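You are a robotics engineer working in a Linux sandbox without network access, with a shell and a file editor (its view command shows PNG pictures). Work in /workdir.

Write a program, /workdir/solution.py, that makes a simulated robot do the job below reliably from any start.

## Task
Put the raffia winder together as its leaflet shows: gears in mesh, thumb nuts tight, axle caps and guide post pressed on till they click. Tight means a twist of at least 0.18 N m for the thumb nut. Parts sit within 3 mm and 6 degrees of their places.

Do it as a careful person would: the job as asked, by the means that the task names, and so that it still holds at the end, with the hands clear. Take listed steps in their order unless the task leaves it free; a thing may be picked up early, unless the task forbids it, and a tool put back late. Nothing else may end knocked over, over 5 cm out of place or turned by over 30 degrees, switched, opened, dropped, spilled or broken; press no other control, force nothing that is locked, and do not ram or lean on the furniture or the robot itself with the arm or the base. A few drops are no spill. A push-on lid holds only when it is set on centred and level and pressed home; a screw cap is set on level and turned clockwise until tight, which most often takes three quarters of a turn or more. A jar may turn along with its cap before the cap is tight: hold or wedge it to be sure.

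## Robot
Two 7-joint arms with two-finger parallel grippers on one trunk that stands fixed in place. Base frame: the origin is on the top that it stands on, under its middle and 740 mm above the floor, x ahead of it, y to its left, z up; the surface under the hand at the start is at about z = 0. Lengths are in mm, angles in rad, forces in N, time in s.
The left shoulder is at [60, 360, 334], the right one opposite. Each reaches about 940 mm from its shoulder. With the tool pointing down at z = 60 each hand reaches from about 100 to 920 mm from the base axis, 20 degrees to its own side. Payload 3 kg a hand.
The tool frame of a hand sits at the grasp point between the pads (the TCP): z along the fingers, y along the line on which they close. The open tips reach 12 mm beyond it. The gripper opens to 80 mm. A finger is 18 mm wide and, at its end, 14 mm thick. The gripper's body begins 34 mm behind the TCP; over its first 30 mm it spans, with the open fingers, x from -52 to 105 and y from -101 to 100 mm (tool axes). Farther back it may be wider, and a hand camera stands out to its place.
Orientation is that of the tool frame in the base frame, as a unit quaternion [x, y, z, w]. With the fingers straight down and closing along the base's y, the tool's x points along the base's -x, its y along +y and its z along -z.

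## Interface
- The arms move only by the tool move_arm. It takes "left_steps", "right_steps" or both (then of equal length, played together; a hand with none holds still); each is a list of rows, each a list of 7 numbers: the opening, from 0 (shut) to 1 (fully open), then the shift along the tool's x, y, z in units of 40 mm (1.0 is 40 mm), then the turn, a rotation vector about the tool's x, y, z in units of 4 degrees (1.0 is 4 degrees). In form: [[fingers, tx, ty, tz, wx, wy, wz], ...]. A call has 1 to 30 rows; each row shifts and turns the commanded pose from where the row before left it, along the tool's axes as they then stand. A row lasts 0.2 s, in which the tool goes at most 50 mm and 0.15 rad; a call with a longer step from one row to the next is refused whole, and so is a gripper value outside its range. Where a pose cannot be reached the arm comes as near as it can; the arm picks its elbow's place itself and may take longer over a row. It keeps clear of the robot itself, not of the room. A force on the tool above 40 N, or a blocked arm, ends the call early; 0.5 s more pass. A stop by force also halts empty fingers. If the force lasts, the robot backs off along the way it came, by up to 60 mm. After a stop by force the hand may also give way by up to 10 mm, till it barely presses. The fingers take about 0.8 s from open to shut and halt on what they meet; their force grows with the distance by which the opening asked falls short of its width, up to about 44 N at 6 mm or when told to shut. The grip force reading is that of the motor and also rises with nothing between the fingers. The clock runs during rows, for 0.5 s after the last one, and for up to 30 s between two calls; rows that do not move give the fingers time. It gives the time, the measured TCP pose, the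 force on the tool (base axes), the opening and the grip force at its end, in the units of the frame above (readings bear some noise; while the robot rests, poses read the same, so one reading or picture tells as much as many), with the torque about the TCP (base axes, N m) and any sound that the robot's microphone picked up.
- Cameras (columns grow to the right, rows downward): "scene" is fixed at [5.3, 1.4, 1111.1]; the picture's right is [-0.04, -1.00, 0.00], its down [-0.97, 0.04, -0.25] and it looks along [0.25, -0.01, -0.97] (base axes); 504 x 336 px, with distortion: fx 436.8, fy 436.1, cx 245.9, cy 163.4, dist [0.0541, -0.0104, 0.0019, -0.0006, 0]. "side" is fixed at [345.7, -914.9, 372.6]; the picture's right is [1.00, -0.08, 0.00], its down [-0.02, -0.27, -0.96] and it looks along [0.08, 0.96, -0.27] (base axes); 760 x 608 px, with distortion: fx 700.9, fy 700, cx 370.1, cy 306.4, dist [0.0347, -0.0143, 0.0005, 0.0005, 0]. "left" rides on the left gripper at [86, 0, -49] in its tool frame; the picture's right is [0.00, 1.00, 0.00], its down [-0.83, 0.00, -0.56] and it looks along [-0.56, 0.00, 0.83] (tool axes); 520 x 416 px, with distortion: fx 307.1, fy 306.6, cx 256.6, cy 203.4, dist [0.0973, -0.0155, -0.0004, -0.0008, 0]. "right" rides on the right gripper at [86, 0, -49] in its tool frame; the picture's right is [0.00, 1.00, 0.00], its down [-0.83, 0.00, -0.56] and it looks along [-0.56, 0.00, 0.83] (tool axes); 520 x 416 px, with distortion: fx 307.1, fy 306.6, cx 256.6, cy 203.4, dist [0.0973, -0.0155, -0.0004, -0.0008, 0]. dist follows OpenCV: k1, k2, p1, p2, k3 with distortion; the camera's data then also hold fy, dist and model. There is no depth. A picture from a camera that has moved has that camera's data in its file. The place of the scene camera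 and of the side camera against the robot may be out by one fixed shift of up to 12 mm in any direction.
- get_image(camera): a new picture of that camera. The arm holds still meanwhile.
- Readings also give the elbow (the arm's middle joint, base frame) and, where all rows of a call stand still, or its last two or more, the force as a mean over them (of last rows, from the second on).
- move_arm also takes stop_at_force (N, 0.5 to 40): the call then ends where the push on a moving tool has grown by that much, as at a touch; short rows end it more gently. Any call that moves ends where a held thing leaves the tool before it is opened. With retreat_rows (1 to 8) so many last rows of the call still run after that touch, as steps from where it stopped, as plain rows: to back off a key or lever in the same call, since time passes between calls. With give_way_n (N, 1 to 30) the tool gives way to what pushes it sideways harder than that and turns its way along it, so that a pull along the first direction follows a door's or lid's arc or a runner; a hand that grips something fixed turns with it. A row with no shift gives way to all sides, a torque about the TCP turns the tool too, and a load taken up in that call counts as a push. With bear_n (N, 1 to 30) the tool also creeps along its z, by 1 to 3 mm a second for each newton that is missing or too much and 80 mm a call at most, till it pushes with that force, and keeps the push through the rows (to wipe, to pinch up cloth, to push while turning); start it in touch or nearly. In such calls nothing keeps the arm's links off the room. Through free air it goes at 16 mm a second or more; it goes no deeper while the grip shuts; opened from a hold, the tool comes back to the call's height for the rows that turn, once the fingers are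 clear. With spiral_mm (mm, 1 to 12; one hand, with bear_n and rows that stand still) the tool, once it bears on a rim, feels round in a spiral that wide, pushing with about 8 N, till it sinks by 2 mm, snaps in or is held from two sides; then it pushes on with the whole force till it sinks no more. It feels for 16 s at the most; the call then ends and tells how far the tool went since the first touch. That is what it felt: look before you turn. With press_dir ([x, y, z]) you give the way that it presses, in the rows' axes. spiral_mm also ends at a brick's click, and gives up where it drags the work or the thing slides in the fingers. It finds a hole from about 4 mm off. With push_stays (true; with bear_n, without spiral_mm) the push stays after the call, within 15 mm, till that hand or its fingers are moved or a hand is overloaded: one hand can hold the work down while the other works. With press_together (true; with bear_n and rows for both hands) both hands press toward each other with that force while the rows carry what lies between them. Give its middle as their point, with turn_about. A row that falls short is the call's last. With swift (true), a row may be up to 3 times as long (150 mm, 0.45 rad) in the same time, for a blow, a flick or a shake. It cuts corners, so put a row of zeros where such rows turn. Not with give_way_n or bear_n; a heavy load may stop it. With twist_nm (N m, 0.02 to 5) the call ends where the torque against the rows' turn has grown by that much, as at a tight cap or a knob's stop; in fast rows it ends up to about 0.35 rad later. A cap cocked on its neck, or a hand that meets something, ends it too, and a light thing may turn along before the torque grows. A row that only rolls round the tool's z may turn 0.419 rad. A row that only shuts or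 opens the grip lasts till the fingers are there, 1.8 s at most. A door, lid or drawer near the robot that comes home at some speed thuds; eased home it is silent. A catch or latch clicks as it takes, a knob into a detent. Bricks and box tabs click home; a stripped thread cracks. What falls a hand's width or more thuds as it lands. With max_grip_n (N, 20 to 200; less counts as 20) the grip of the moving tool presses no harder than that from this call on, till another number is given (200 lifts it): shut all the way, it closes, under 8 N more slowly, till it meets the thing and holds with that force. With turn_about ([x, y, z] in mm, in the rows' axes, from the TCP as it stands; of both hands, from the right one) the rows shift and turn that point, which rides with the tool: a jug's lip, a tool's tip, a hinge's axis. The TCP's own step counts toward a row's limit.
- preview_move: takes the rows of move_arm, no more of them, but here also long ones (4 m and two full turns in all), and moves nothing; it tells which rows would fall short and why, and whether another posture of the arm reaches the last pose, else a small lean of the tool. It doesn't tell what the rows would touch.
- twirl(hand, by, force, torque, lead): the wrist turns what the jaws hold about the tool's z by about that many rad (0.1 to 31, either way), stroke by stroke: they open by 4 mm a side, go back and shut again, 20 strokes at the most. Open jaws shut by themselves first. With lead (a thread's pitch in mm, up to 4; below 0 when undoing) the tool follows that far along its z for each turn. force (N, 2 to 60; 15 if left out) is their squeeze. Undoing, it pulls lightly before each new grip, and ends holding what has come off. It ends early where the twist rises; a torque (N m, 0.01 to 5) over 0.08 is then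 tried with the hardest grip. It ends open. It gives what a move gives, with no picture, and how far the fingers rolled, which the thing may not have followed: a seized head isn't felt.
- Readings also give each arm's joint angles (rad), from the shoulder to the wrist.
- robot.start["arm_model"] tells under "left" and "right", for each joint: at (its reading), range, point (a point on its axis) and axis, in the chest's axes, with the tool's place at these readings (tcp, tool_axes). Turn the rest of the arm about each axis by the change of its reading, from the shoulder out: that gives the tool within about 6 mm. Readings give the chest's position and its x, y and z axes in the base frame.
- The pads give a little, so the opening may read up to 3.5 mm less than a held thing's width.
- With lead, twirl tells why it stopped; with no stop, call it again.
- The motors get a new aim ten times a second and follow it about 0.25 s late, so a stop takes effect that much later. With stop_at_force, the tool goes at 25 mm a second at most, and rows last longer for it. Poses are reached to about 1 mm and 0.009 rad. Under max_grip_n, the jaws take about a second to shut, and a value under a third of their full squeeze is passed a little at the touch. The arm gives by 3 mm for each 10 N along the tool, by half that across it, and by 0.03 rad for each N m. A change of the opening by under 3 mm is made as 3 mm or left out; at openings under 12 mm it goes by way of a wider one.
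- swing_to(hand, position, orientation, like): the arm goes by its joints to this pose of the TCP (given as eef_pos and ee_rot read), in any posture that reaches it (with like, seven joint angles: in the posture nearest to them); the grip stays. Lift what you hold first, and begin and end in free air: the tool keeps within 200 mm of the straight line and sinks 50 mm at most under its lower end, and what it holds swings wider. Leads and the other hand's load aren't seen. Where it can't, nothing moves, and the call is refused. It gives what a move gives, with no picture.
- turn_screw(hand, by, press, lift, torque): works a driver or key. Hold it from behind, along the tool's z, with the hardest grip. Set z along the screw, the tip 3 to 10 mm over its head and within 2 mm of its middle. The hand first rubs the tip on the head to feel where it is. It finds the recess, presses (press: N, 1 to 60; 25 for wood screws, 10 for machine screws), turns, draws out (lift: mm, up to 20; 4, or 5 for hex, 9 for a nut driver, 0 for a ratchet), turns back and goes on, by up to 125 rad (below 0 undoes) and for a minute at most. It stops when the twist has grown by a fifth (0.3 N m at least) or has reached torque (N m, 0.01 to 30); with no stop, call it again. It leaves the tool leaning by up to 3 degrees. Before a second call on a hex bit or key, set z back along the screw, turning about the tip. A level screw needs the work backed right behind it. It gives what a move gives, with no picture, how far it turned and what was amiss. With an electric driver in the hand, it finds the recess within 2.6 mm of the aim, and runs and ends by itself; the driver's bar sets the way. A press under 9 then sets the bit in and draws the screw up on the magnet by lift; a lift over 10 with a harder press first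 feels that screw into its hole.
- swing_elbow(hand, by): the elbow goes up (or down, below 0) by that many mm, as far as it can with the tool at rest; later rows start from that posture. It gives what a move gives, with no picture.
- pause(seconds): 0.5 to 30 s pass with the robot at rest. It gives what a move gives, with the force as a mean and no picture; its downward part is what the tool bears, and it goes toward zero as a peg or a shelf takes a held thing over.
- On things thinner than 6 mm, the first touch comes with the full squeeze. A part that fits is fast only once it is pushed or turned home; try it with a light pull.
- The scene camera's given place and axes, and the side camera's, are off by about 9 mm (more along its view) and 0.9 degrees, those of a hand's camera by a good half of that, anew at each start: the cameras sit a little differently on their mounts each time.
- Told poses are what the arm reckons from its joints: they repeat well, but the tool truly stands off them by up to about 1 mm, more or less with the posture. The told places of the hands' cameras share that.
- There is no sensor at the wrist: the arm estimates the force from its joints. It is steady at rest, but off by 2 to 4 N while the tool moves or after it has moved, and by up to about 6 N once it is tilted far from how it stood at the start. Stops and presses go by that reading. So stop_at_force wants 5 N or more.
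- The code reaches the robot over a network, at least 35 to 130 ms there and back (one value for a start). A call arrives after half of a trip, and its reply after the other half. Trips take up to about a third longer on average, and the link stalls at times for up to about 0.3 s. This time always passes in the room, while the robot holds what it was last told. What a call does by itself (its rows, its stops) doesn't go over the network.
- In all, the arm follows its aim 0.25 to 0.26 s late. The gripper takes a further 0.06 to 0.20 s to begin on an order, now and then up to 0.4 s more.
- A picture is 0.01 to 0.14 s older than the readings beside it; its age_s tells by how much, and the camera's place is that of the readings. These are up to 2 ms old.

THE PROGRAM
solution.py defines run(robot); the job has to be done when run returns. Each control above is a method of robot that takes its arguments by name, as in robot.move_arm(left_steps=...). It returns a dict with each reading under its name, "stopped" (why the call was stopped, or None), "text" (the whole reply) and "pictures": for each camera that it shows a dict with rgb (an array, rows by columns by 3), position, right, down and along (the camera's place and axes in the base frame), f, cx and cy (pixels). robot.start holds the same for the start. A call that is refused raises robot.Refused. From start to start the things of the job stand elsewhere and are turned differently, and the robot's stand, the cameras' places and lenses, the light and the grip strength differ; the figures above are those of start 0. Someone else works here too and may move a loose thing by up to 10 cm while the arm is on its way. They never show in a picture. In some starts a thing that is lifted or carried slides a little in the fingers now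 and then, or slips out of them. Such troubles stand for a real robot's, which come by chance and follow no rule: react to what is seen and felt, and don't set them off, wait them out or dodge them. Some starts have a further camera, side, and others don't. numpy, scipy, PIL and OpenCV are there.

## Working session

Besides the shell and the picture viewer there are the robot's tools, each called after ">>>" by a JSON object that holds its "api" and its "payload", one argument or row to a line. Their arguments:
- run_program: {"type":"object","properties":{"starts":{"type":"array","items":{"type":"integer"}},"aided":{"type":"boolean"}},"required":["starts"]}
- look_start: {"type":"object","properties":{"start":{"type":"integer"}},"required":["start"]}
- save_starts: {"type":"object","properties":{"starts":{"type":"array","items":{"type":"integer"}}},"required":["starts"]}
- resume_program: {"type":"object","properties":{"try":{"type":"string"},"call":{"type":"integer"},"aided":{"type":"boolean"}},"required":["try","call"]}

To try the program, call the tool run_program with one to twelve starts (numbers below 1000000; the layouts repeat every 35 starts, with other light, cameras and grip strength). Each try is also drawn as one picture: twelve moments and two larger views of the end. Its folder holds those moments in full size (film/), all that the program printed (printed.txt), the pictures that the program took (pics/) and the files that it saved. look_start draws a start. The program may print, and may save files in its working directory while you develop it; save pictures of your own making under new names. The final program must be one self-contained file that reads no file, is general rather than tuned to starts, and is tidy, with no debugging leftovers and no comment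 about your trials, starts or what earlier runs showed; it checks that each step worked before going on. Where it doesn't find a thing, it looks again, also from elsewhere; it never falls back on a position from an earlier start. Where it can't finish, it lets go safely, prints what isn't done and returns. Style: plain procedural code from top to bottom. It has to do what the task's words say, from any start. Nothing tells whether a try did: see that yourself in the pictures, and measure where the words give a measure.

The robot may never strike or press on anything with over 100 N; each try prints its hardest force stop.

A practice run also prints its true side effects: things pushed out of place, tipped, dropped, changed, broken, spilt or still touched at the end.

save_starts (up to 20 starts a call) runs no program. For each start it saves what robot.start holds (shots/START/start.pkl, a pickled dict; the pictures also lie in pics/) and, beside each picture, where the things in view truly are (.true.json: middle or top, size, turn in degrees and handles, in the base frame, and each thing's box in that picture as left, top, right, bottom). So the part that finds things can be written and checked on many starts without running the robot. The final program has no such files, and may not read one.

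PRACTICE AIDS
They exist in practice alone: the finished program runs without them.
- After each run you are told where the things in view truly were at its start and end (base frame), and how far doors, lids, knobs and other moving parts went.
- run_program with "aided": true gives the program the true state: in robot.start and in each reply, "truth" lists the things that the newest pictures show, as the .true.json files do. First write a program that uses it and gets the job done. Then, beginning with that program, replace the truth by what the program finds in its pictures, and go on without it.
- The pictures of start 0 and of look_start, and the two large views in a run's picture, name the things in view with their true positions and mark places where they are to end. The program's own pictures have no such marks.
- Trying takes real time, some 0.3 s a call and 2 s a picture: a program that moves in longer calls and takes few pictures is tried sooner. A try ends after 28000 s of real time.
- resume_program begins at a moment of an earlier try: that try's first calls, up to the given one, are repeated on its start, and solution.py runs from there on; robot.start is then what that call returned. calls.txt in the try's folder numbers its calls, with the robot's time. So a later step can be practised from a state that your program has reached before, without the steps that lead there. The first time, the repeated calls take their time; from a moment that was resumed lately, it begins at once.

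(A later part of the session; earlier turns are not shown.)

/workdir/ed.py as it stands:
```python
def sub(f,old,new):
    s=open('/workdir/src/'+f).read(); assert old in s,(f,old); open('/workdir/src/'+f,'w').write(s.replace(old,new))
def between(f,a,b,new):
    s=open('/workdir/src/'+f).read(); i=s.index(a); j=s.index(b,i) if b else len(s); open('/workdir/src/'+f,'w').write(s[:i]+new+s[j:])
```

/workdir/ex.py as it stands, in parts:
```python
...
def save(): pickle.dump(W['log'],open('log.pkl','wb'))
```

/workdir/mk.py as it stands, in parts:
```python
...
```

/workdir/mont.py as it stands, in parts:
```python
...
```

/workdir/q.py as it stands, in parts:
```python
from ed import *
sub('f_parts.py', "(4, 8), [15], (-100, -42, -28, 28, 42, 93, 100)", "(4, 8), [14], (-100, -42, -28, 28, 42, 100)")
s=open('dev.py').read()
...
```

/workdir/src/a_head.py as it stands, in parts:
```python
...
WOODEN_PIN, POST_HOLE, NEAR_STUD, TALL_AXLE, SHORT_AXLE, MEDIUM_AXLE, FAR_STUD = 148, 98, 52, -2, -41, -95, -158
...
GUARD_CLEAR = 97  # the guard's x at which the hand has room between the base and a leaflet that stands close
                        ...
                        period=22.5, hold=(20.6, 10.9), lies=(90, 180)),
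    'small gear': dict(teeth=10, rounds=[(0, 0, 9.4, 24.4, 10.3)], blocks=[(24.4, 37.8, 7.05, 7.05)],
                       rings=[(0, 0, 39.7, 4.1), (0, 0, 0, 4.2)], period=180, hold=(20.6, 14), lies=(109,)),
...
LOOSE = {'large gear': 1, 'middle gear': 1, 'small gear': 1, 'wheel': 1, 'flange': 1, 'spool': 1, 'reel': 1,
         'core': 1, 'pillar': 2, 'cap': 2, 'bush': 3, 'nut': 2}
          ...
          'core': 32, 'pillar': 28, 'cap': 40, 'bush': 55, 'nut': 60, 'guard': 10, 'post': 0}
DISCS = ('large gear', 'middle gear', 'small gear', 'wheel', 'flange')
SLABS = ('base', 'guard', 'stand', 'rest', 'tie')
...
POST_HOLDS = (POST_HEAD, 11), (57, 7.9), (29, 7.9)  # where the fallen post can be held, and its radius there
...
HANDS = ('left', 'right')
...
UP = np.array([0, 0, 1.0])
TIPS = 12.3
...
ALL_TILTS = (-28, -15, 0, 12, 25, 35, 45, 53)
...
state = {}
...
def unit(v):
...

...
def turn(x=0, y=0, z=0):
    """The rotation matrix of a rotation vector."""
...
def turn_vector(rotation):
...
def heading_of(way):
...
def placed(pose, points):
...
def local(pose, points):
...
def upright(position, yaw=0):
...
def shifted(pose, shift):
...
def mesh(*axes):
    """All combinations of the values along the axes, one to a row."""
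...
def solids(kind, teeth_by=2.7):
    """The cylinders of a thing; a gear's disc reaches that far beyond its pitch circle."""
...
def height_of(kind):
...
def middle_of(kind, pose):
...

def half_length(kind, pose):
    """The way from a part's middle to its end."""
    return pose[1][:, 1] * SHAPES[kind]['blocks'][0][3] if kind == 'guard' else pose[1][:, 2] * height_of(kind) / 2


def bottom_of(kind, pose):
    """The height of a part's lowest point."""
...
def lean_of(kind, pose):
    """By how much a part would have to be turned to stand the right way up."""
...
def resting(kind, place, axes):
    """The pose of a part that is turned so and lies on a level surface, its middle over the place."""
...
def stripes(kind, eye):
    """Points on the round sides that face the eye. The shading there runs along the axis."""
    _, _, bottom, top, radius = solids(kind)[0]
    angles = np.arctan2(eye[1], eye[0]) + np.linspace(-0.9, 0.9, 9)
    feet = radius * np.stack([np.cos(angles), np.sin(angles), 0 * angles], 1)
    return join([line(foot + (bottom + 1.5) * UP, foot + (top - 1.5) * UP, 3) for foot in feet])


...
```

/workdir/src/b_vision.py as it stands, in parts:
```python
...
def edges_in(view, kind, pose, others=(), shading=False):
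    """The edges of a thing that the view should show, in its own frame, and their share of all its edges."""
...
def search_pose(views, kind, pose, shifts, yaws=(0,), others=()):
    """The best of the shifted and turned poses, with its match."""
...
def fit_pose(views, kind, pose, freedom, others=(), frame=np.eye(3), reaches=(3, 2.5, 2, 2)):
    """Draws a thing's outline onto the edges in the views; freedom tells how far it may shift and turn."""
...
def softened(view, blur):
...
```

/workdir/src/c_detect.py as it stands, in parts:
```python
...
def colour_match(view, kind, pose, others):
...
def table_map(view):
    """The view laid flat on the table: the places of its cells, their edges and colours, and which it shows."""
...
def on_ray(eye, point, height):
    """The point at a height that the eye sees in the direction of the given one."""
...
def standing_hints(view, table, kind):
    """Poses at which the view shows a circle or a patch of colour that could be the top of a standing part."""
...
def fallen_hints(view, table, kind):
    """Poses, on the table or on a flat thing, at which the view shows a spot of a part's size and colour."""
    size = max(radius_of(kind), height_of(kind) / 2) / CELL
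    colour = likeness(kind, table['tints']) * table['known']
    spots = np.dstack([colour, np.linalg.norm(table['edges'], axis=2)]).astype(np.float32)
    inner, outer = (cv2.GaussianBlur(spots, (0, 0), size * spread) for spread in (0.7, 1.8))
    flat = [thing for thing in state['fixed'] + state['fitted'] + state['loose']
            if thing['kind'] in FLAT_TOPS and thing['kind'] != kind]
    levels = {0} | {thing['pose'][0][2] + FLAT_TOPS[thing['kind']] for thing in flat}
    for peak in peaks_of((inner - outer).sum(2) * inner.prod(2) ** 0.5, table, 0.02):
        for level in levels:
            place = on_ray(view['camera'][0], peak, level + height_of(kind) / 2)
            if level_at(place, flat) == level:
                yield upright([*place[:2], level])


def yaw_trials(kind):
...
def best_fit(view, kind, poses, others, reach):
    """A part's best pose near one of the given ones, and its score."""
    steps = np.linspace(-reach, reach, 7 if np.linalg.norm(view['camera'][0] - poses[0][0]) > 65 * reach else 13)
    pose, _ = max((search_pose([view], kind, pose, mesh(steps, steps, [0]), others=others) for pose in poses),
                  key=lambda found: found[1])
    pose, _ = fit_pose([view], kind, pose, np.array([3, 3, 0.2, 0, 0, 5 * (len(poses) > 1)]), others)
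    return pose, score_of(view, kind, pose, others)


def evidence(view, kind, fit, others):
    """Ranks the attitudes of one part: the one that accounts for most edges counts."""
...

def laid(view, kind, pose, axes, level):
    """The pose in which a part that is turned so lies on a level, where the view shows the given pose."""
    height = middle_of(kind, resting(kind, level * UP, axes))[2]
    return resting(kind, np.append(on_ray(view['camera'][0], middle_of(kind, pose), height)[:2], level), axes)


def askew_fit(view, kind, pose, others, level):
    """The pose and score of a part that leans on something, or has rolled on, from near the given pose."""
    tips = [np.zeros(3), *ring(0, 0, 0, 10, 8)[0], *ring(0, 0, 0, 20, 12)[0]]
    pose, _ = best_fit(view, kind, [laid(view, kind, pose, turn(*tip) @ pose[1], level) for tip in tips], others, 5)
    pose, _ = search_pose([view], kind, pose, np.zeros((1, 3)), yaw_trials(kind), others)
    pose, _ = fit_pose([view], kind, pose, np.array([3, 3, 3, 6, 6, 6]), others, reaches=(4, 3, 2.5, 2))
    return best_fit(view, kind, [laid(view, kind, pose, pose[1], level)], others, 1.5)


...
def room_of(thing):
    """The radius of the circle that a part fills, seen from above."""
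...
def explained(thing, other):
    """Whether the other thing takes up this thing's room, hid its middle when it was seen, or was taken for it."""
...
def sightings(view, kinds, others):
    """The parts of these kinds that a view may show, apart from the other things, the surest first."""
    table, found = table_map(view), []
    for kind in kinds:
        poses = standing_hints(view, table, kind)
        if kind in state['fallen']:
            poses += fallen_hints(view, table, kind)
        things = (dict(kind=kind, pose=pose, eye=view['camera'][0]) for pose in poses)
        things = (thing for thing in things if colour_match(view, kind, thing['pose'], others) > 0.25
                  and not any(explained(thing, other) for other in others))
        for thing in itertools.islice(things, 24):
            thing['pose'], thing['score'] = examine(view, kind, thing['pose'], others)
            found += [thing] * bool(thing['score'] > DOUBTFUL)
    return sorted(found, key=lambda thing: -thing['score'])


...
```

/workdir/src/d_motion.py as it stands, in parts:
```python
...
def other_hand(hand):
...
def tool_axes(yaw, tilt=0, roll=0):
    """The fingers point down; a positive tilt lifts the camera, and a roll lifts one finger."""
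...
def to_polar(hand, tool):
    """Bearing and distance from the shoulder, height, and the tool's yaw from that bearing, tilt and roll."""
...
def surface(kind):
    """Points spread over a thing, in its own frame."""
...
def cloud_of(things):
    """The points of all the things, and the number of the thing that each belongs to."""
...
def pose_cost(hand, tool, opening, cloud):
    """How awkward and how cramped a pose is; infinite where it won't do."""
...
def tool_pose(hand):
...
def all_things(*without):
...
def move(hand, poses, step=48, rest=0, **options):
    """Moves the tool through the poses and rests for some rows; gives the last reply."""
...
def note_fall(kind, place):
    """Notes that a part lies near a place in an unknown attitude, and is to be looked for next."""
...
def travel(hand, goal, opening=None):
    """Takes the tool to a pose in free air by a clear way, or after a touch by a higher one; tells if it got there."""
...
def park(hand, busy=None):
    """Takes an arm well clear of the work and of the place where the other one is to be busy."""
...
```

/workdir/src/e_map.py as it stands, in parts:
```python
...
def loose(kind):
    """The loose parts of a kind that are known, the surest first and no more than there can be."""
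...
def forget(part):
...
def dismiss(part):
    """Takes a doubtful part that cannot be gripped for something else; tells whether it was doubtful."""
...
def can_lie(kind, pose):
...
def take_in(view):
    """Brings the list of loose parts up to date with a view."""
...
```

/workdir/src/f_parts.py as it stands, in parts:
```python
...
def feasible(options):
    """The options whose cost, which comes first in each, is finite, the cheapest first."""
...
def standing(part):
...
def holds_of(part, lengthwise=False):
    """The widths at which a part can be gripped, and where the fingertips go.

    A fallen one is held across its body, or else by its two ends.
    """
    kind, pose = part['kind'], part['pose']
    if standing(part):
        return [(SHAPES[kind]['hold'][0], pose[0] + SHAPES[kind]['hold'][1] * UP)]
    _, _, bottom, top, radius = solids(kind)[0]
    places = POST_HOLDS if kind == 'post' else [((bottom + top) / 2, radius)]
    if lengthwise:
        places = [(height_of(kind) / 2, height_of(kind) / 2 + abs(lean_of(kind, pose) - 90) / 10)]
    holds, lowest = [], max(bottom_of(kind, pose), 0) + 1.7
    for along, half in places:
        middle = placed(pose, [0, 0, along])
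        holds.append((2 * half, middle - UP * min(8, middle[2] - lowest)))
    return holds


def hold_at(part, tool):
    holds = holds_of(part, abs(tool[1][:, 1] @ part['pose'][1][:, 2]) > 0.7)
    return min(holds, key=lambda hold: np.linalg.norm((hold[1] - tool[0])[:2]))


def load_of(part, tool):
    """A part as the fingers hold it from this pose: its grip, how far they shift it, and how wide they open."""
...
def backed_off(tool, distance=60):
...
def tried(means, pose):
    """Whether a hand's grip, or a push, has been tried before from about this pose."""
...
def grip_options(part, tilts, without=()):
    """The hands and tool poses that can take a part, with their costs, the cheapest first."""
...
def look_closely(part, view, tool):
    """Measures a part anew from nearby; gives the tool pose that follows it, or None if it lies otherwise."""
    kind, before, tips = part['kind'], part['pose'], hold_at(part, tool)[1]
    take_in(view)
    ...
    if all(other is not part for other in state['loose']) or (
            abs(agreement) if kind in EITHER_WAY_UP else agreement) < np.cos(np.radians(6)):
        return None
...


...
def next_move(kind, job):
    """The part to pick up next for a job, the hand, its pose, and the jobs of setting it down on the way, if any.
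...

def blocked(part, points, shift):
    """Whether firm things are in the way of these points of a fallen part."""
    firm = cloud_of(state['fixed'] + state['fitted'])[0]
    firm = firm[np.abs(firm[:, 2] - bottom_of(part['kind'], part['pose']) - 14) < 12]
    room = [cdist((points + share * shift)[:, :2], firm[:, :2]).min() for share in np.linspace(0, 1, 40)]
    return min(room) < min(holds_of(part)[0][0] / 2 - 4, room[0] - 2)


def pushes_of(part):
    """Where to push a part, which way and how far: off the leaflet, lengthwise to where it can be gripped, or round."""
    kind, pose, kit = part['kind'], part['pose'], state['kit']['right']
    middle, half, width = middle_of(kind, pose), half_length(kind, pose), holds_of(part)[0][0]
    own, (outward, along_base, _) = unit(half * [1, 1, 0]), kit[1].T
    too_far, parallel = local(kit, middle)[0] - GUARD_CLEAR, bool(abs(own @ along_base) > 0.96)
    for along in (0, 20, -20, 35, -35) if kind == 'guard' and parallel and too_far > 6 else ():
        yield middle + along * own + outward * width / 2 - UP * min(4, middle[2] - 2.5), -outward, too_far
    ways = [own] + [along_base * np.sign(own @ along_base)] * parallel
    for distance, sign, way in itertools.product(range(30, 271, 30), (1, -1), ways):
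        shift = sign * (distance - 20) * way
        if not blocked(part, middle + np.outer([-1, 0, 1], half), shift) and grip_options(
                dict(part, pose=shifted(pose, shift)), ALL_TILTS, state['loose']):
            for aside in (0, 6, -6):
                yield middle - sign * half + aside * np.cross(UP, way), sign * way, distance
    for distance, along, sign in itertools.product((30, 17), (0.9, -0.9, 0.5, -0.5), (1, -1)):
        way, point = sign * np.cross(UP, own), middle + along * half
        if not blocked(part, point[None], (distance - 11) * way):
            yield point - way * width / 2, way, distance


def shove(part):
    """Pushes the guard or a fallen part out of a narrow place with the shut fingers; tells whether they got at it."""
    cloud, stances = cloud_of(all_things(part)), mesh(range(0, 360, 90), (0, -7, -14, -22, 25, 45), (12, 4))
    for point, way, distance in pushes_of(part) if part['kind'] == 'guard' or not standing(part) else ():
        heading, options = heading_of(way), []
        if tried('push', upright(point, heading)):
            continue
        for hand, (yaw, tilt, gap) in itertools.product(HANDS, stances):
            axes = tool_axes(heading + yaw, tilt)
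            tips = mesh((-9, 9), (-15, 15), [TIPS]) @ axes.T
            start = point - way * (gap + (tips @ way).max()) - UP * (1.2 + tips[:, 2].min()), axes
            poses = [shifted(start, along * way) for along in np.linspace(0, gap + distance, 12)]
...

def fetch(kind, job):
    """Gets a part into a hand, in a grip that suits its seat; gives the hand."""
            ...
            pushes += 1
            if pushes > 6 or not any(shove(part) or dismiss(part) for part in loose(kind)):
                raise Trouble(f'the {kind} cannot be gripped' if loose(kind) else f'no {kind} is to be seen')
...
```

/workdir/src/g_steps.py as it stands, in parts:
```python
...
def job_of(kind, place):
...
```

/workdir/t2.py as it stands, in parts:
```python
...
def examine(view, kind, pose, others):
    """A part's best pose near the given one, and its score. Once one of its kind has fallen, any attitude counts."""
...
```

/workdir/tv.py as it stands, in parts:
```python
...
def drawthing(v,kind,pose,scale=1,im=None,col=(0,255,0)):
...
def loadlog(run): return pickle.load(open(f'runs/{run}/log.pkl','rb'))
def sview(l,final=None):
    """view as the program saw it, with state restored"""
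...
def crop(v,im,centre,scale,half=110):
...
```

```bash
cd /workdir; export OMP_NUM_THREADS=1 OPENBLAS_NUM_THREADS=1 PYTHONPATH=.:$PYTHONPATH; cat > t.py <<'E'
from tv import *
R=pickle.load(open('/tmp/ev_a.pkl','rb'))
bad=[r for r in R if not('score' in r and abs(r['dl'])<9 and np.linalg.norm(r['err'])<4)]
for r in bad: print(r['run'][2:],r['n'],r['kind'],r['tilt'],r['z'],round(r['d']),*( [round(r['score'],2),round(r['lean']),r['err'].round(1)] if 'score' in r else []))
ims=[]
sel=[r for r in bad if r['kind']!='small gear']+[r for r in bad if r['kind']=='small gear'][::3]
for r in sel[:24]:
    l,k,t=next(x for x in pickle.load(open(f"fall/{r['run']}.pkl",'rb')) if x[0]['name'].split()[0]==r['n'] and x[1]==r['kind'])
    v=sview(l);im=cv2.resize(v['rgb'],None,fx=1.5,fy=1.5)
    c=np.ascontiguousarray(crop(v,im,t['centre'],1.5,80));cv2.putText(c,r['run'][-3:]+' '+r['n'],(3,14),0,.5,(255,0,0),1);ims.append(c)
while len(ims)%6: ims.append(ims[0]*0)
from PIL import Image
Image.fromarray(np.vstack([np.hstack(ims[i:i+6]) for i in range(0,len(ims),6)])).save('v/a.png')
E
python t.py
```

```text
7_start176 156 small gear 110 13.0 130 0.7 111 [4.3 2.  1. ]
7_start179 747 flange 90 27.0 203
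7_start179 750 flange 90 27.0 204
7_start185 147 middle gear 180 19.0 212 0.77 180 [  1.7  -1.9 -10.8]
7_start185 150 middle gear 180 19.0 213 0.76 180 [ -0.2  -3.3 -10.8]
7_start187 113 small gear 110 13.0 326 0.79 112 [3.8 2.2 2.6]
7_start187 618 flange 90 27.0 209
7_start187 621 flange 90 27.0 210
7_start188 124 small gear 111 31.0 233
7_start188 130 small gear 111 31.0 146
7_start188 133 small gear 111 31.0 146 0.42 109 [-9.8  2.1  0.3]
7_start190 175 small gear 110 13.0 144 0.7 120 [-2.9 -0.2  3.2]
7_start190 193 small gear 110 13.0 143 0.69 120 [-2.  -0.5  2.5]
7_start190 211 small gear 110 13.0 144 0.7 119 [-2.  -0.2  2.2]
7_start190 232 small gear 110 13.0 142 0.69 119 [-2.  -0.7  2.4]
7_start190 235 small gear 110 13.0 144 0.68 120 [-2.1 -0.1  2.3]
7_start190 256 small gear 110 13.0 142 0.69 127 [-1.9 -1.   5.1]
7_start190 274 small gear 110 13.0 144 0.7 119 [-2.9  0.   3. ]
7_start190 296 small gear 110 13.0 143 0.68 119 [-2.5  0.2  2.4]
7_start190 314 small gear 110 13.0 144 0.7 120 [-1.9 -0.8  2.2]
7_start190 332 small gear 110 13.0 142 0.7 119 [-2.6 -0.3  2.8]
7_start190 386 small gear 110 13.0 143 0.68 119 [-2.5  0.4  2.5]
8_start195 353 wheel 151 8.0 265 0.49 151 [-2.6  8.1  0.5]
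8_start196 170 small gear 106 14.0 144 0.6 116 [-2.4  0.3  2.8]
8_start197 216 large gear 139 20.0 271 0.42 131 [ 15.8 -17.7  -2.3]
8_start197 1855 large gear 132 18.0 141
8_start197 2168 wheel 150 9.0 298
8_start197 2171 wheel 150 9.0 298 0.58 151 [-0.1 10.5 -0.6]
8_start199 388 wheel 151 8.0 217
8_start199 544 wheel 151 8.0 143
8_start199 708 wheel 151 8.0 143
8_start200 172 small gear 108 14.0 212 0.48 101 [ 7.9 11.8  1.3]
8_start202 346 small gear 106 14.0 272 0.7 109 [ 5.5  1.7 -0.6]
8_start203 429 small gear 110 13.0 141 0.68 110 [-3.  -2.9  1.8]
8_start204 317 small gear 109 13.0 192 0.67 112 [-2.1  3.4  1.5]
8_start204 324 small gear 110 13.0 223 0.42 0 [ 3.3 12.1  7.1]
8_start205 129 small gear 94 16.0 220
8_start205 132 small gear 94 16.0 128
```

View /workdir/v/a.png

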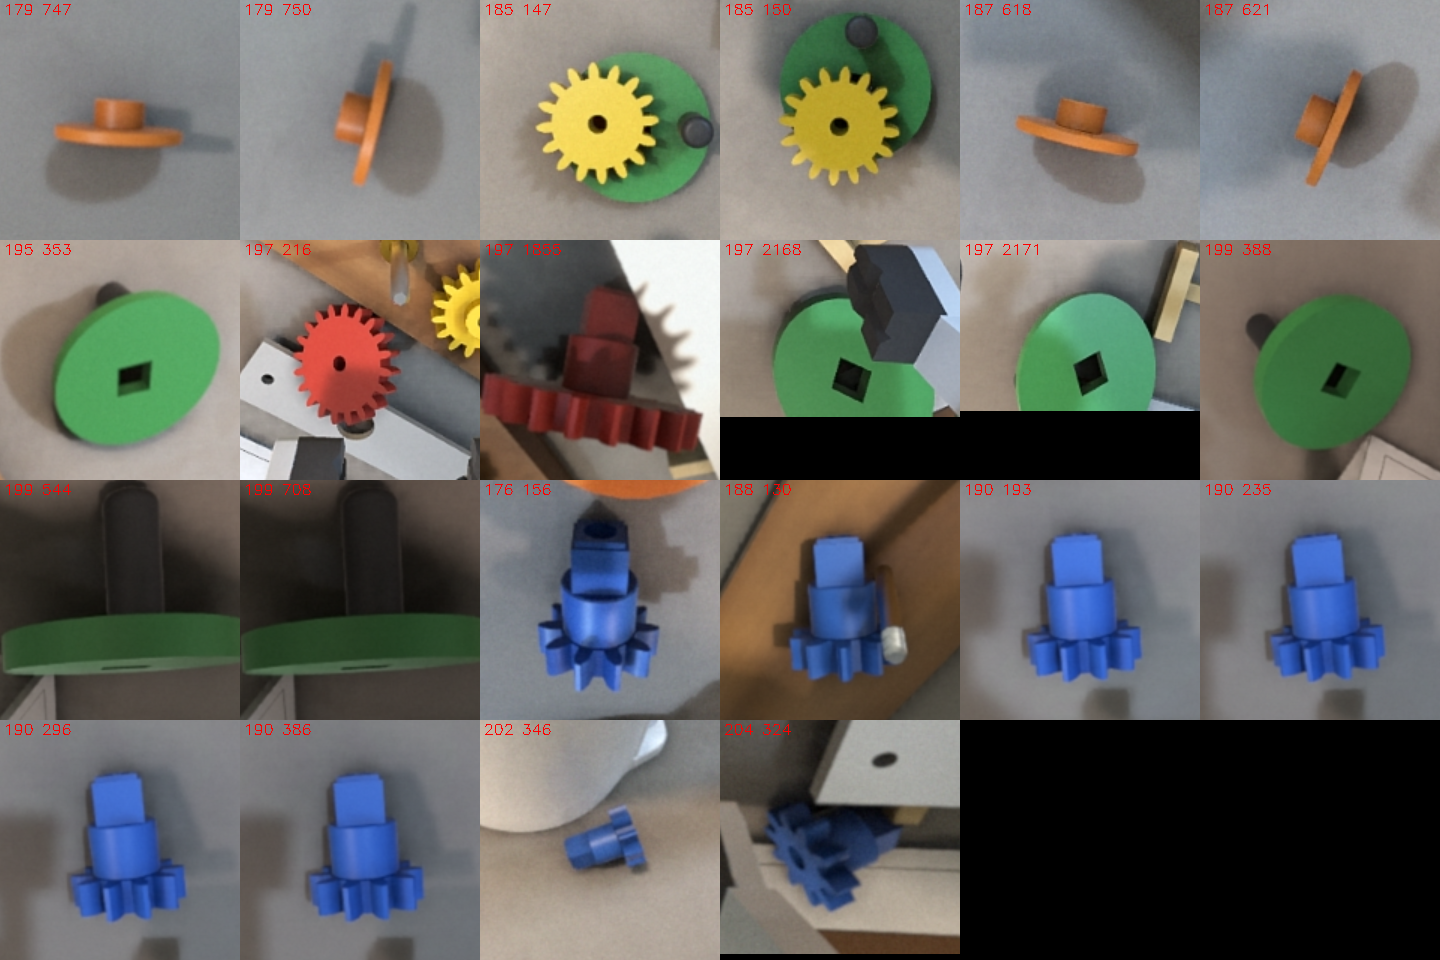

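```bash
cd /workdir; export OMP_NUM_THREADS=1 OPENBLAS_NUM_THREADS=1 PYTHONPATH=.:$PYTHONPATH; cat > t.py <<'E'
from tv import *
for run,n,kind in (('047_start179','747','flange'),('047_start187','621','flange'),('048_start199','388','wheel'),('048_start199','544','wheel'),('048_start195','353','wheel'),('048_start197','2171','wheel'),('048_start197','1855','large gear'),('047_start188','124','small gear'),('048_start205','129','small gear')):
    l,k,t=next(x for x in pickle.load(open(f"fall/{run}.pkl",'rb')) if x[0]['name'].split()[0]==n and x[1]==kind)
    v=sview(l);c=np.array(t['centre'],float)
    near=lambda p:p['kind'] in LOOSE and np.linalg.norm((middle_of(p['kind'],p['pose'])-c)[:2])<22
    state['loose']=[p for p in state['loose'] if not near(p) and p['kind']!=k];state['fixed']=[p for p in state['fixed'] if not near(p)];state['elusive']=set()
    tb=table_map(v);O=all_things();print(run,n,kind)
    for nm,H in (('st',standing_hints(v,tb,k)),('fa',list(fallen_hints(v,tb,k)))):
        for p in H:
            if np.linalg.norm((p[0]-c)[:2])<45:
                th=dict(kind=k,pose=p,eye=v['camera'][0]);q,s=examine(v,k,p,O)
                print('  ',nm,(p[0]-c*[1,1,0]).round(),'col',round(colour_match(v,k,p,O),2),[o['kind'] for o in O if explained(th,o)],'->',round(s,2),round(lean_of(k,q)),(middle_of(k,q)-c).round(),round(colour_match(v,k,q,O),2),can_lie(k,q))
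E
python t.py
```

```text
047_start179 747 flange
   fa [5. 1. 0.] col 0.09 [] -> 0.5 90 [-1. -1.  1.] 0.98 True
047_start187 621 flange
   fa [ 0. -5.  0.] col 0.07 [] -> 0.59 90 [-1. -0.  1.] 0.97 True
048_start199 388 wheel
   st [-0.  9.  0.] col 0.73 [] -> 0.37 151 [5. 7. 1.] 0.74 True
   fa [1. 7. 0.] col 0.85 [] -> 0.35 151 [5. 7. 1.] 0.66 True
048_start199 544 wheel
   fa [3. 6. 0.] col 0.24 [] -> 0.15 151 [16.  5.  1.] 0.56 True
048_start195 353 wheel
   st [2. 9. 0.] col 0.9 [] -> 0.46 151 [-2.  7.  1.] 0.75 True
   st [-5.  9.  0.] col 0.96 [] -> 0.46 151 [-2.  7.  1.] 0.75 True
   st [17. -9.  0.] col 0.35 [] -> 0.48 151 [-2.  8.  1.] 0.73 True
   fa [5. 3. 0.] col 0.57 [] -> 0.49 151 [-2.  8.  1.] 0.73 True
048_start197 2171 wheel
   st [-3.  3.  0.] col 0.65 [] -> 0.58 151 [-0. 10.  0.] 0.69 True
   fa [-18.  -1.   0.] col 0.26 [] -> 0.56 151 [-1. 11.  0.] 0.73 True
048_start197 1855 large gear
   st [-20. -15.   0.] col 0.47 [] -> 0.27 90 [-9. 10. 15.] 0.49 True
   st [ -0. -28.   0.] col 0.87 [] -> 0.23 0 [ 14. -34.   2.] 1.0 False
   fa [ -9. -15.   0.] col 0.5 [] -> 0.29 131 [-12. -12.  -0.] 0.41 True
047_start188 124 small gear
   st [9. 0. 0.] col 0 ['base'] -> 0.41 109 [  2.   9. -18.] 0.65 False
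   st [-3. 14.  0.] col 0 ['base'] -> 0.4 109 [  3.   9. -18.] 0.66 False
   st [ 3. 22.  0.] col 0 ['base'] -> 0.27 109 [ -3.  16. -18.] 0.43 False
   fa [-3.  3. 18.] col 0.73 ['base'] -> 0.63 109 [ 0. -1.  0.] 0.77 True
048_start205 129 small gear
   st [-7.  6.  0.] col 0.97 ['flange'] -> 0.46 0 [ 1. -2.  4.] 0.66 True
   st [ 5. -7.  0.] col 0.65 ['flange'] -> 0.55 99 [-2.  1. -0.] 0.71 True
   fa [-4.  3.  0.] col 0.87 ['flange'] -> 0.5 109 [-9. -4. -3.] 0.72 True
```

```bash
cd /workdir; export OMP_NUM_THREADS=1 OPENBLAS_NUM_THREADS=1 PYTHONPATH=.:$PYTHONPATH; cat > t2.py <<'E'
from ed import *
sub('a_head.py',"DISCS = ('large gear', 'middle gear', 'small gear', 'wheel', 'flange')","DISCS = ('large gear', 'middle gear', 'wheel', 'flange')")
sub('c_detect.py',"""        things = (thing for thing in things if colour_match(view, kind, thing['pose'], others) > 0.25
""","""        least = 0.03 if kind in DISCS and kind in state['fallen'] else 0.25
        things = (thing for thing in things if colour_match(view, kind, thing['pose'], others) > least
""")
sub('c_detect.py',"""    pose, _ = max((search_pose([view], kind, pose, mesh(steps, steps, [0]), others=others) for pose in poses),
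                  key=lambda found: found[1])
""","""    coarse = softened(view, 1.5) if reach > 10 else view
    pose, _ = max((search_pose([coarse], kind, pose, mesh(steps, steps, [0]), others=others) for pose in poses),
                  key=lambda found: found[1])
""")
E
python t2.py; time python ev9.py b "large gear,middle gear,wheel,flange,reel,spool"
```

```text
large gear   n  30 ok  28 none   1 wrong   1 score 0.78 err 0.9 cpu 4.9
middle gear  n  27 ok  25 none   0 wrong   2 score 0.89 err 0.9 cpu 1.8
wheel        n  25 ok  20 none   2 wrong   3 score 0.68 err 0.9 cpu 3.9
flange       n  26 ok  25 none   1 wrong   0 score 0.75 err 1.3 cpu 1.7
spool        n  24 ok  23 none   1 wrong   0 score 0.53 err 1.0 cpu 1.1
reel         n  33 ok  28 none   5 wrong   0 score 0.61 err 1.2 cpu 4.7
flange false 0 (0, 9):11/11@0.73 (88, 27):3/4@0.55 (180, 9):11/11@0.77
large gear false 0 (0, 21):11/11@0.80 (20, 30):8/8@0.75 (132, 18):6/7@0.71 (140, 21):3/4@0.66
middle gear false 0 (0, 9):13/13@0.90 (0, 27):1/1@0.89 (88, 27):4/4@0.70 (180, 9):7/7@0.94 (180, 18):0/2@0.00
reel false 0 (0, 27):4/4@0.69 (108, 21):24/29@0.58
spool false 0 (0, 24):2/2@0.51 (88, 24):9/10@0.51 (180, 24):9/9@0.54 (180, 42):3/3@0.53
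wheel false 0 (0, 21):12/12@0.71 (152, 9):8/13@0.58
real	4m38.543s
user	8m45.878s
sys	0m1.656s
```

```bash
cd /workdir; export OMP_NUM_THREADS=1 OPENBLAS_NUM_THREADS=1 PYTHONPATH=.:$PYTHONPATH; cat > t.py <<'E'
from tv import *
ims=[]
for run,n,hd in (('048_start199','388',-84),('048_start199','544',-84),('048_start195','353',-113),('048_start197','2171',-28)):
    l,k,t=next(x for x in pickle.load(open(f"fall/{run}.pkl",'rb')) if x[0]['name'].split()[0]==n and x[1]=='wheel')
    v=sview(l);c=np.array(t['centre'],float)
    state['loose']=[p for p in state['loose'] if p['kind']!=k];state['fixed']=[p for p in state['fixed'] if p['kind']!=k];state['elusive']=set()
    O=all_things();p=resting(k,c*[1,1,0],turn(z=hd+180)@turn(y=-151))
    q,s=best_fit(v,k,[p,p],O,3);print(n,'true',round(s,2),evidence(v,k,(q,s),O),heading_of(q[1][:,2]),middle_of(k,q)-c,edges_in(v,k,q,O)[2])
    a=askew_fit(v,k,q,O,0);print('   askew',round(a[1],2),lean_of(k,a[0]),heading_of(a[0][1][:,2]),turn_vector(q[1].T@a[0][1]))
    q2,s2=examine(v,k,upright(c*[1,1,0]+[2,6,0]),O);print('   ex',round(s2,2),evidence(v,k,(q2,s2),O),heading_of(q2[1][:,2]))
    im=drawthing(v,k,q,3,None,(255,0,0));im=drawthing(v,k,q2,3,im,(0,0,255));ims.append(crop(v,im,c,3,90))
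from PIL import Image
Image.fromarray(np.vstack([np.hstack(ims[:2]),np.hstack(ims[2:])])).save('v/a.png')
E
python t.py
```

```text
388 true 0.53 5.2624415848154875 -83.91641560972029 [-1.15  0.56  1.19] 1.0
   askew 0.63 151.76952976275612 -76.42043303197491 [ 3.5 -1.1  4. ]
   ex 0.44 2.1812756724969793 -37.23141010126476
544 true 0.33 0.5336182519294944 -84.508646454241 [-1.5  -0.92  1.33] 1.0
   askew 0.54 151.37175229718272 -77.43455474253672 [ 3.36 -0.67  3.9 ]
   ex 0.18 -2.3173864240996433 -63.509569068020646
353 true 0.55 5.659318073791892 -114.52549171545091 [2.36 0.2  1.4 ] 1.0
   askew 0.45 151.499426505794 -121.09929509497465 [-3.02  1.81 85.66]
   ex 0.47 2.551447259034079 179.37868929281913
2171 true 0.54 3.1395009895500983 -27.233950146274694 [ 0.04 -0.1   0.32] 0.7647058823529411
   askew 0.23 150.11630072350698 -27.029904767178888 [  -1.12    0.45 -149.6 ]
   ex 0.76 6.021643133748413 -26.859428994954943
```

View /workdir/v/a.png

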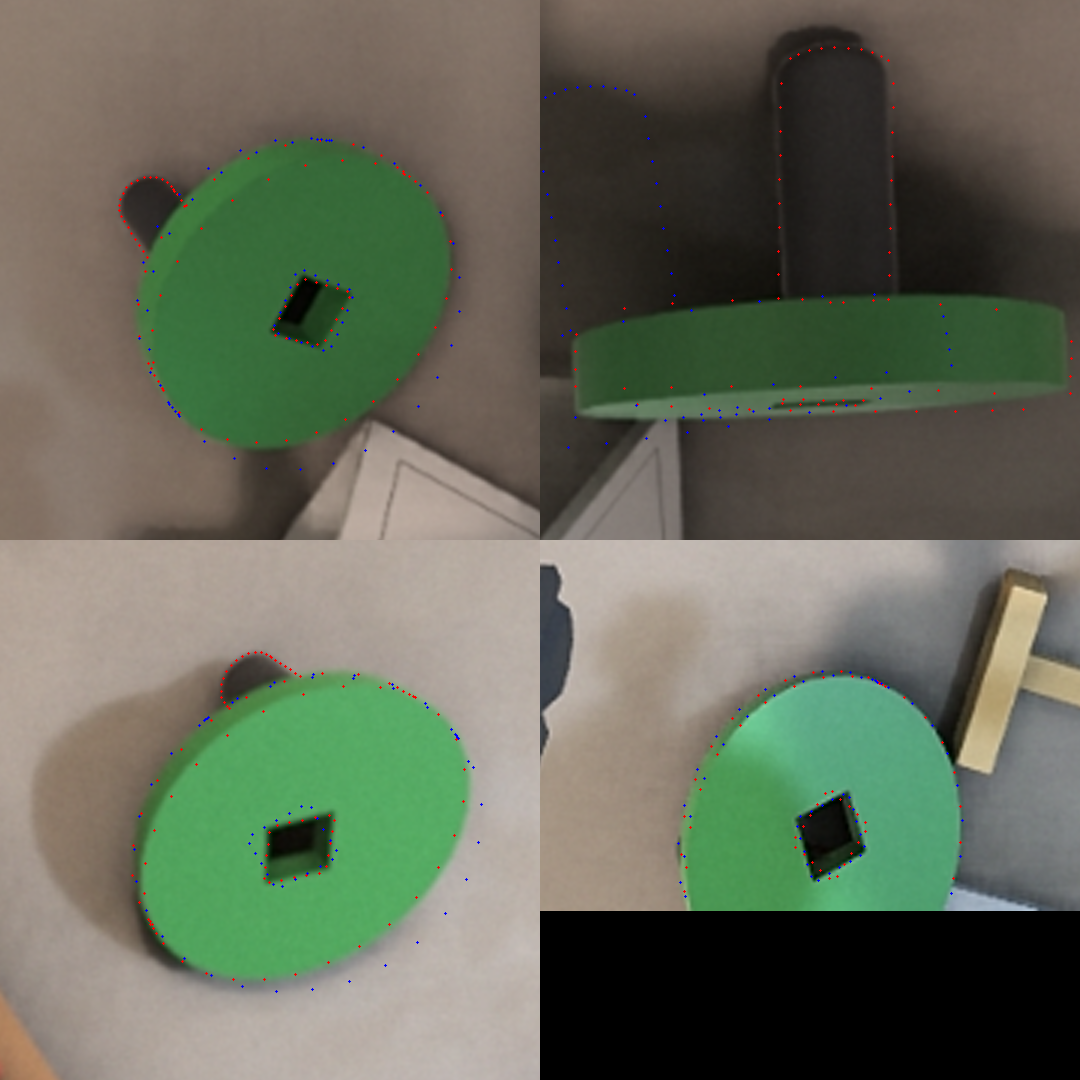

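```bash
cd /workdir; export OMP_NUM_THREADS=1 OPENBLAS_NUM_THREADS=1 PYTHONPATH=.:$PYTHONPATH; cat > t2.py <<'E'
from ed import *
sub('c_detect.py',"""    coarse = softened(view, 1.5) if reach > 10 else view
    pose, _ = max((search_pose([coarse], kind""","""    pose, _ = max((search_pose([view], kind""")
between('c_detect.py','def laid(','def askew_fit(','''def laid(view, kind, pose, axes, level):
    """The pose in which a part that is turned so lies on a level, where the view shows the given pose."""
    lying = resting(kind, level * UP, axes)
    heart = placed(lying, heart_of(kind))
    return shifted(lying, on_ray(view['camera'][0], placed(pose, heart_of(kind)), heart[2]) - heart)


''')
sub('c_detect.py',"np.zeros((1, 3)), yaw_trials(kind), others)\n    pose, _ = fit_pose([view], kind, pose, np.array([3, 3, 3,","np.zeros((1, 3)), range(-45, 45, 3), others)\n    pose, _ = fit_pose([view], kind, pose, np.array([3, 3, 3,")
sub('c_detect.py',"peak, level + height_of(kind) / 2)","peak, level + heart_of(kind)[2])")
sub('a_head.py','''def half_length(''','''def heart_of(kind):
    """The middle of what a part shows most of, in its own frame."""
    return UP * (6 if kind in DISCS else height_of(kind) / 2)


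def half_length(''')
E
python t2.py; time python ev9.py c "large gear,middle gear,wheel,flange"
```

```text
large gear   n  30 ok  30 none   0 wrong   0 score 0.78 err 1.0 cpu 5.1
middle gear  n  27 ok  25 none   0 wrong   2 score 0.89 err 0.9 cpu 1.9
wheel        n  25 ok  23 none   0 wrong   2 score 0.68 err 1.0 cpu 4.0
flange       n  26 ok  26 none   0 wrong   0 score 0.76 err 1.3 cpu 2.1
flange false 0 (0, 9):11/11@0.73 (88, 27):4/4@0.55 (180, 9):11/11@0.78
large gear false 0 (0, 21):11/11@0.80 (20, 30):8/8@0.76 (132, 18):7/7@0.70 (140, 21):4/4@0.65
middle gear false 0 (0, 9):13/13@0.90 (0, 27):1/1@0.89 (88, 27):4/4@0.70 (180, 9):7/7@0.94 (180, 18):0/2@0.00
wheel false 0 (0, 21):12/12@0.71 (152, 9):11/13@0.66
real	3m13.356s
user	6m8.430s
sys	0m1.083s
```

```bash
cd /workdir; export OMP_NUM_THREADS=1 OPENBLAS_NUM_THREADS=1 PYTHONPATH=.:$PYTHONPATH; cat > t2.py <<'E'
from ed import *
F='f_parts.py'
sub(F,"""    A fallen one is held across its body, or else by its two ends.
""","""    A fallen one is held across its body or its hub, or else by its two ends.
""")
sub(F,"""    _, _, bottom, top, radius = solids(kind)[0]
    places = POST_HOLDS if kind == 'post' else [((bottom + top) / 2, radius)]
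""","""    bodies = solids(kind)[:1 + (kind in HUBS and abs(pose[1][2, 2]) < 0.4)]
    places = POST_HOLDS if kind == 'post' else [((bottom + top) / 2, radius) for _, _, bottom, top, radius in bodies]
""")
sub(F,"np.linalg.norm((hold[1] - tool[0])[:2]))","np.linalg.norm((hold[1] - placed(tool, 8 * UP))[:2]))")
sub('a_head.py',"DISCS = ('large gear', 'middle gear', 'wheel', 'flange')","DISCS, HUBS = ('large gear', 'middle gear', 'wheel', 'flange'), ('large gear', 'small gear', 'reel')")
sub(F,"< np.cos(np.radians(6)):","< np.cos(np.radians(6 if standing(part) else 10)):")
between(F,'def blocked(','def fetch(','''def blocked(part, points, shift):
    """Whether firm things are in the way of these points of a part."""
    firm = cloud_of(state['fixed'] + state['fitted'])[0]
    firm = firm[np.abs(firm[:, 2] - bottom_of(part['kind'], part['pose']) - 14) < 12]
    room = [cdist((points + share * shift)[:, :2], firm[:, :2]).min() for share in np.linspace(0, 1, 40)]
    needed = room_of(part) if part['kind'] in LOOSE else holds_of(part)[0][0] / 2
    return min(room) < min(needed - 4, room[0] - 2)


def push_lines(part):
    """The points and directions for pushing a part straight on: lengthwise for a long one, else any way."""
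    kind, pose, kit = part['kind'], part['pose'], state['kit']['right']
    middle, half = middle_of(kind, pose), half_length(kind, pose)
    if kind in LOOSE:
        rim, low = placed(pose, surface(kind)) - middle, np.append(middle[:2], bottom_of(kind, pose) + 5)
        ways = [kit[1] @ turn(z=yaw)[0] for yaw in (90, 270, 180, 135, 225, 45, 315, 0)]
        return [(low + way * (rim @ way).min(), way) for way in ways]
    own = unit(half * [1, 1, 0])
    ways = [own] + [way for way in (kit[1][:, 1], -kit[1][:, 1]) if way @ own > 0.96]
    return [(middle - sign * half, sign * way) for sign in (1, -1) for way in ways]


def pushes_of(part):
    """Where to push a part, which way and how far: off the leaflet, on to where it can be gripped, or round."""
    kind, pose, kit = part['kind'], part['pose'], state['kit']['right']
    middle, half, width = middle_of(kind, pose), half_length(kind, pose), holds_of(part)[0][0]
    own, (outward, along_base, _) = unit(half * [1, 1, 0]), kit[1].T
    too_far = local(kit, middle)[0] - GUARD_CLEAR
    for along in (0, 20, -20, 35, -35) if kind == 'guard' and abs(own @ along_base) > 0.96 and too_far > 6 else ():
        yield middle + along * own + outward * width / 2 - UP * min(4, middle[2] - 2.5), -outward, too_far
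    for distance, (point, way) in itertools.product(range(30, 271, 30), push_lines(part)):
        shift = (distance - 20) * way
        if not blocked(part, middle + np.outer([-1, 0, 1], half), shift) and grip_options(
                dict(part, pose=shifted(pose, shift)), ALL_TILTS, state['loose']):
            for aside in (0, 6, -6):
                yield point + aside * np.cross(UP, way), way, distance
    for distance, along, sign in itertools.product((30, 17), (0.9, -0.9, 0.5, -0.5), (1, -1)):
        way, point = sign * np.cross(UP, own), middle + along * half
        if np.hypot(*half[:2]) > 10 and not blocked(part, point[None], (distance - 11) * way):
            yield point - way * width / 2, way, distance


def shove(part):
    """Pushes a part out of a narrow place with the shut fingers; tells whether they got at it."""
    cloud, whole = cloud_of(all_things(part)), cloud_of(all_things())
    stances = mesh(range(0, 360, 90), (0, -7, -14, -22, 25, 45), (12, 4))
    for point, way, distance in pushes_of(part) if part['kind'] != 'post' or not standing(part) else ():
        heading, options = heading_of(way), []
        if tried('push', upright(point, heading)):
            continue
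        for hand, (yaw, tilt, gap) in itertools.product(HANDS, stances):
            axes = tool_axes(heading + yaw, tilt)
            tips = mesh((-9, 9), (-15, 15), [TIPS]) @ axes.T
            start = point - way * (gap + (tips @ way).max()) - UP * (1.2 + tips[:, 2].min()), axes
            poses = [shifted(start, along * way) for along in np.linspace(0, gap + distance, 12)]
            if pose_cost(hand, start, 0, whole) < np.inf:
                options.append((sum(pose_cost(hand, tool, 0, cloud) for tool in poses) + abs(tilt) - gap, hand, poses))
        for _, hand, poses in feasible(options)[:2]:
            park(other_hand(hand), point)
            if travel(hand, backed_off(poses[0]), 0):
                if not move(hand, poses[:1], step=5, rest=1, stop_at_force=10)['stopped']:
                    move(hand, poses[-1:], step=5, stop_at_force=12)
                state['no good'].append(('push', upright(point, heading)))
                forget(part)
                note_fall(part['kind'], part['pose'][0] + tool_pose(hand)[0] - poses[0][0])
                move(hand, [backed_off(tool_pose(hand))], step=20)
                return True
    return False


''')
sub(F,"if pushes > 6 or not any(shove(part) or dismiss(part) for part in loose(kind)):","""if pushes > 6 or not any(standing(part) and dismiss(part) or shove(part) or dismiss(part)
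                                     for part in loose(kind)):""")
E
python t2.py; awk 'length>120' src/*; cat > t.py <<'E'
from tv import *
import tv
def dry(run,n,kind,place):
    L=loadlog(run);l=next(x for x in L if x['name'].split()[0]==n);v=sview(l);take_in(v);del L
    state['to find']=set()
    print(run,n,[(p['pose'][0].round(),round(lean_of(kind,p['pose'])),round(p['score'],2)) for p in loose(kind)])
    t=time.time();part,hand,tool,aside=next_move(kind,job_of(kind,place))
    print('  plan',part and part['kind'],hand,tool and to_polar(hand,tool).round(),part and round(load_of(part,tool)['width']),aside and round(lean_of(part['kind'],aside[0]['seats'][0])),round(time.time()-t,1))
    for p in loose(kind):
        print('  grips',len(grip_options(p,ALL_TILTS)))
        def fake(hand,goal,opening=None): print('  push from',hand,local(state['kit']['right'],goal[0]).round(),to_polar(hand,goal).round()); raise StopIteration
        tv.travel=fake;tv.park=lambda *a:None;t=time.time()
        try: print('  shove',shove(p))
        except StopIteration: pass
        print('  ',round(time.time()-t,1),'part at',local(state['kit']['right'],middle_of(kind,p['pose'])).round())
dry('048_start200','130','small gear',TALL_AXLE)
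dry('048_start200','152','small gear',TALL_AXLE)
dry('048_start202','128','small gear',TALL_AXLE)
dry('048_start203','688','large gear',MEDIUM_AXLE)
dry('048_start195','374','wheel',MEDIUM_AXLE)
dry('048_start199','385','wheel',MEDIUM_AXLE)
E
python t.py
```

```text
048_start200 130 [(array([450., -98.,  20.]), 109, np.float64(0.75))]
  plan guard right [ 37. 536.  23.  53.  -0.  -4.] 44 0 4.6
  grips 0
  push from left [35. 59. 92.] [-50. 565.  92. -61. -22.   0.]
   14.0 part at [58. 19. 13.]
048_start200 152 [(array([450., -98.,  20.]), 109, np.float64(0.55))]
  plan None None None None None 2.1
  grips 0
  push from left [103.  33.  92.] [-47. 630.  92. -64. -22.   0.]
   15.1 part at [59. 19. 13.]
048_start202 128 [(array([ 152., -301.,   20.]), 109, np.float64(0.53))]
  plan None None None None None 0.1
  grips 0
  shove False
   6.6 part at [-250. -361.   13.]
048_start203 688 [(array([321.,  16.,  11.]), 20, np.float64(0.68))]
  plan large gear right [ 55. 457.  20. 134.   0.   0.] 65 0 24.5
  grips 14
  push from right [-75.  10.  77.] [ 60. 502.  77. -60.  -7.   0.]
   0.3 part at [-71. -50.  30.]
048_start195 374 [(array([ 268., -138.,   26.]), 151, np.float64(0.57))]
  plan cap left [-65. 430.  13.   5.   0.   0.] 18 0 13.4
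  grips 8
  push from right [-121.  -49.   76.] [ 54. 344.  76. -54.   0.   0.]
   0.9 part at [-121. -112.    9.]
048_start199 385 [(array([537., -53.,  26.]), 152, np.float64(0.62))]
  plan wheel right [ 32. 566.  28.  72. -28.   0.] 72 54 17.3
  grips 5
  push from right [ 151. -164.   77.] [ 37. 597.  77. -37.  -7.   0.]
   0.6 part at [ 154. -227.    9.]
```

```bash
cd /workdir; export OMP_NUM_THREADS=1 OPENBLAS_NUM_THREADS=1 PYTHONPATH=.:$PYTHONPATH; cat > rz.py <<'E'
# python rz.py run call kind: state file for resuming at a picture call; builds solution.py
import sys,pickle,os
run,n,kind=sys.argv[1:4]
if not os.path.exists(f'runs/{run}/state_c{n}.pkl'):
    l=next(x for x in pickle.load(open(f'runs/{run}/log.pkl','rb')) if x['name'].split()[0]==n)
    s=pickle.loads(l['state']);s['to find']={kind};s.update(n=int(n),i=len(s['fitted']));s.setdefault('touches',0)
    s['loose']=[p for p in s['loose'] if p['kind']!=kind or kind in('bush','nut','cap','pillar')]
    pickle.dump(s,open(f'runs/{run}/state_c{n}.pkl','wb'))
s=pickle.load(open(f'runs/{run}/state_c{n}.pkl','rb'))
os.system(f'python mk.py {s["i"]+1} {run} c{n}')
E
python rz.py 048_start203 515 "large gear"; python rz.py 048_start200 122 "small gear"; python rz.py 048_start199 373 wheel; python rz.py 048_start195 353 wheel; ls runs/048_start195 | head -50
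```

```text
resume at call 515
resume at call 122
resume at call 373
resume at call 353
calls.txt
dev.txt
film
film.png
log.pkl
pics
printed.txt
solution.py
state_0.pkl
state_1.pkl
state_10.pkl
state_11.pkl
state_2.pkl
state_3.pkl
state_4.pkl
state_5.pkl
state_6.pkl
state_7.pkl
state_8.pkl
state_9.pkl
state_c353.pkl
```

>>> {"api": "resume_program", "payload": {
  "try": "048_start195",
  "call": 353,
  "aided": true
}}

```text
start 195: the program ran to its end; ended at 1070 s after 79 calls; force stops 0; side effects: none; picture: runs/049_start195/film.png
truly, at the start (base frame, mm): brass bush middle [308.0, -88.0, 5.0], turned -85.0 degrees; brass bush middle [360.0, -310.0, 5.0], turned 5.0 degrees; brass bush middle [238.0, -107.0, 5.0], turned 166.0 degrees; large gear middle [158.0, -55.0, 20.0], turned 81.0 degrees; small gear middle [247.0, -339.0, 20.0], turned 3.0 degrees; middle gear middle [460.0, -283.0, 9.0], turned -29.0 degrees; pillar middle [290.0, 165.0, 14.0], turned 92.0 degrees; pillar middle [186.0, 62.0, 14.0], turned 35.0 degrees; gear guard middle [500.0, -35.0, 15.0], turned -90.0 degrees; hand wheel middle [376.0, -479.0, 20.0], turned -58.0 degrees; reel middle [156.0, 264.0, 27.0], turned -113.0 degrees; card core middle [295.0, 72.0, 24.0], turned 124.0 degrees; top flange middle [185.0, 133.0, 9.0], turned 60.0 degrees; small raffia spool middle [363.0, 243.0, 25.0], turned -173.0 degrees; thumb nut middle [448.0, 36.0, 7.0], turned -172.0 degrees; thumb nut middle [388.0, -365.0, 7.0], turned 6.0 degrees
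truly, at the end (base frame, mm): brass bush middle [385.0, -76.0, 23.0], turned 38.0 degrees; brass bush middle [385.0, -130.0, 23.0], turned 23.0 degrees; brass bush middle [385.0, -37.0, 23.0], turned -179.0 degrees; large gear middle [385.0, -130.0, 48.0], turned -4.0 degrees; small gear middle [385.0, -37.0, 48.0], turned 85.0 degrees; middle gear middle [385.0, -76.0, 37.0], turned -86.0 degrees; pillar middle [386.0, -193.0, 32.0], turned 95.0 degrees; pillar middle [385.0, 17.0, 32.0], turned 37.0 degrees; gear guard middle [386.0, -87.0, 49.0], turned -90.0 degrees; hand wheel middle [385.0, -130.0, 74.0], turned -93.0 degrees; reel middle [156.0, 264.0, 27.0], turned -113.0 degrees; card core middle [295.0, 72.0, 24.0], turned 124.0 degrees; top flange middle [185.0, 133.0, 9.0], turned 60.0 degrees; small raffia spool middle [363.0, 243.0, 25.0], turned -173.0 degrees; thumb nut middle [385.0, 17.0, 59.0], turned 93.0 degrees; thumb nut middle [385.0, -193.0, 59.0], turned 77.0 degrees
```

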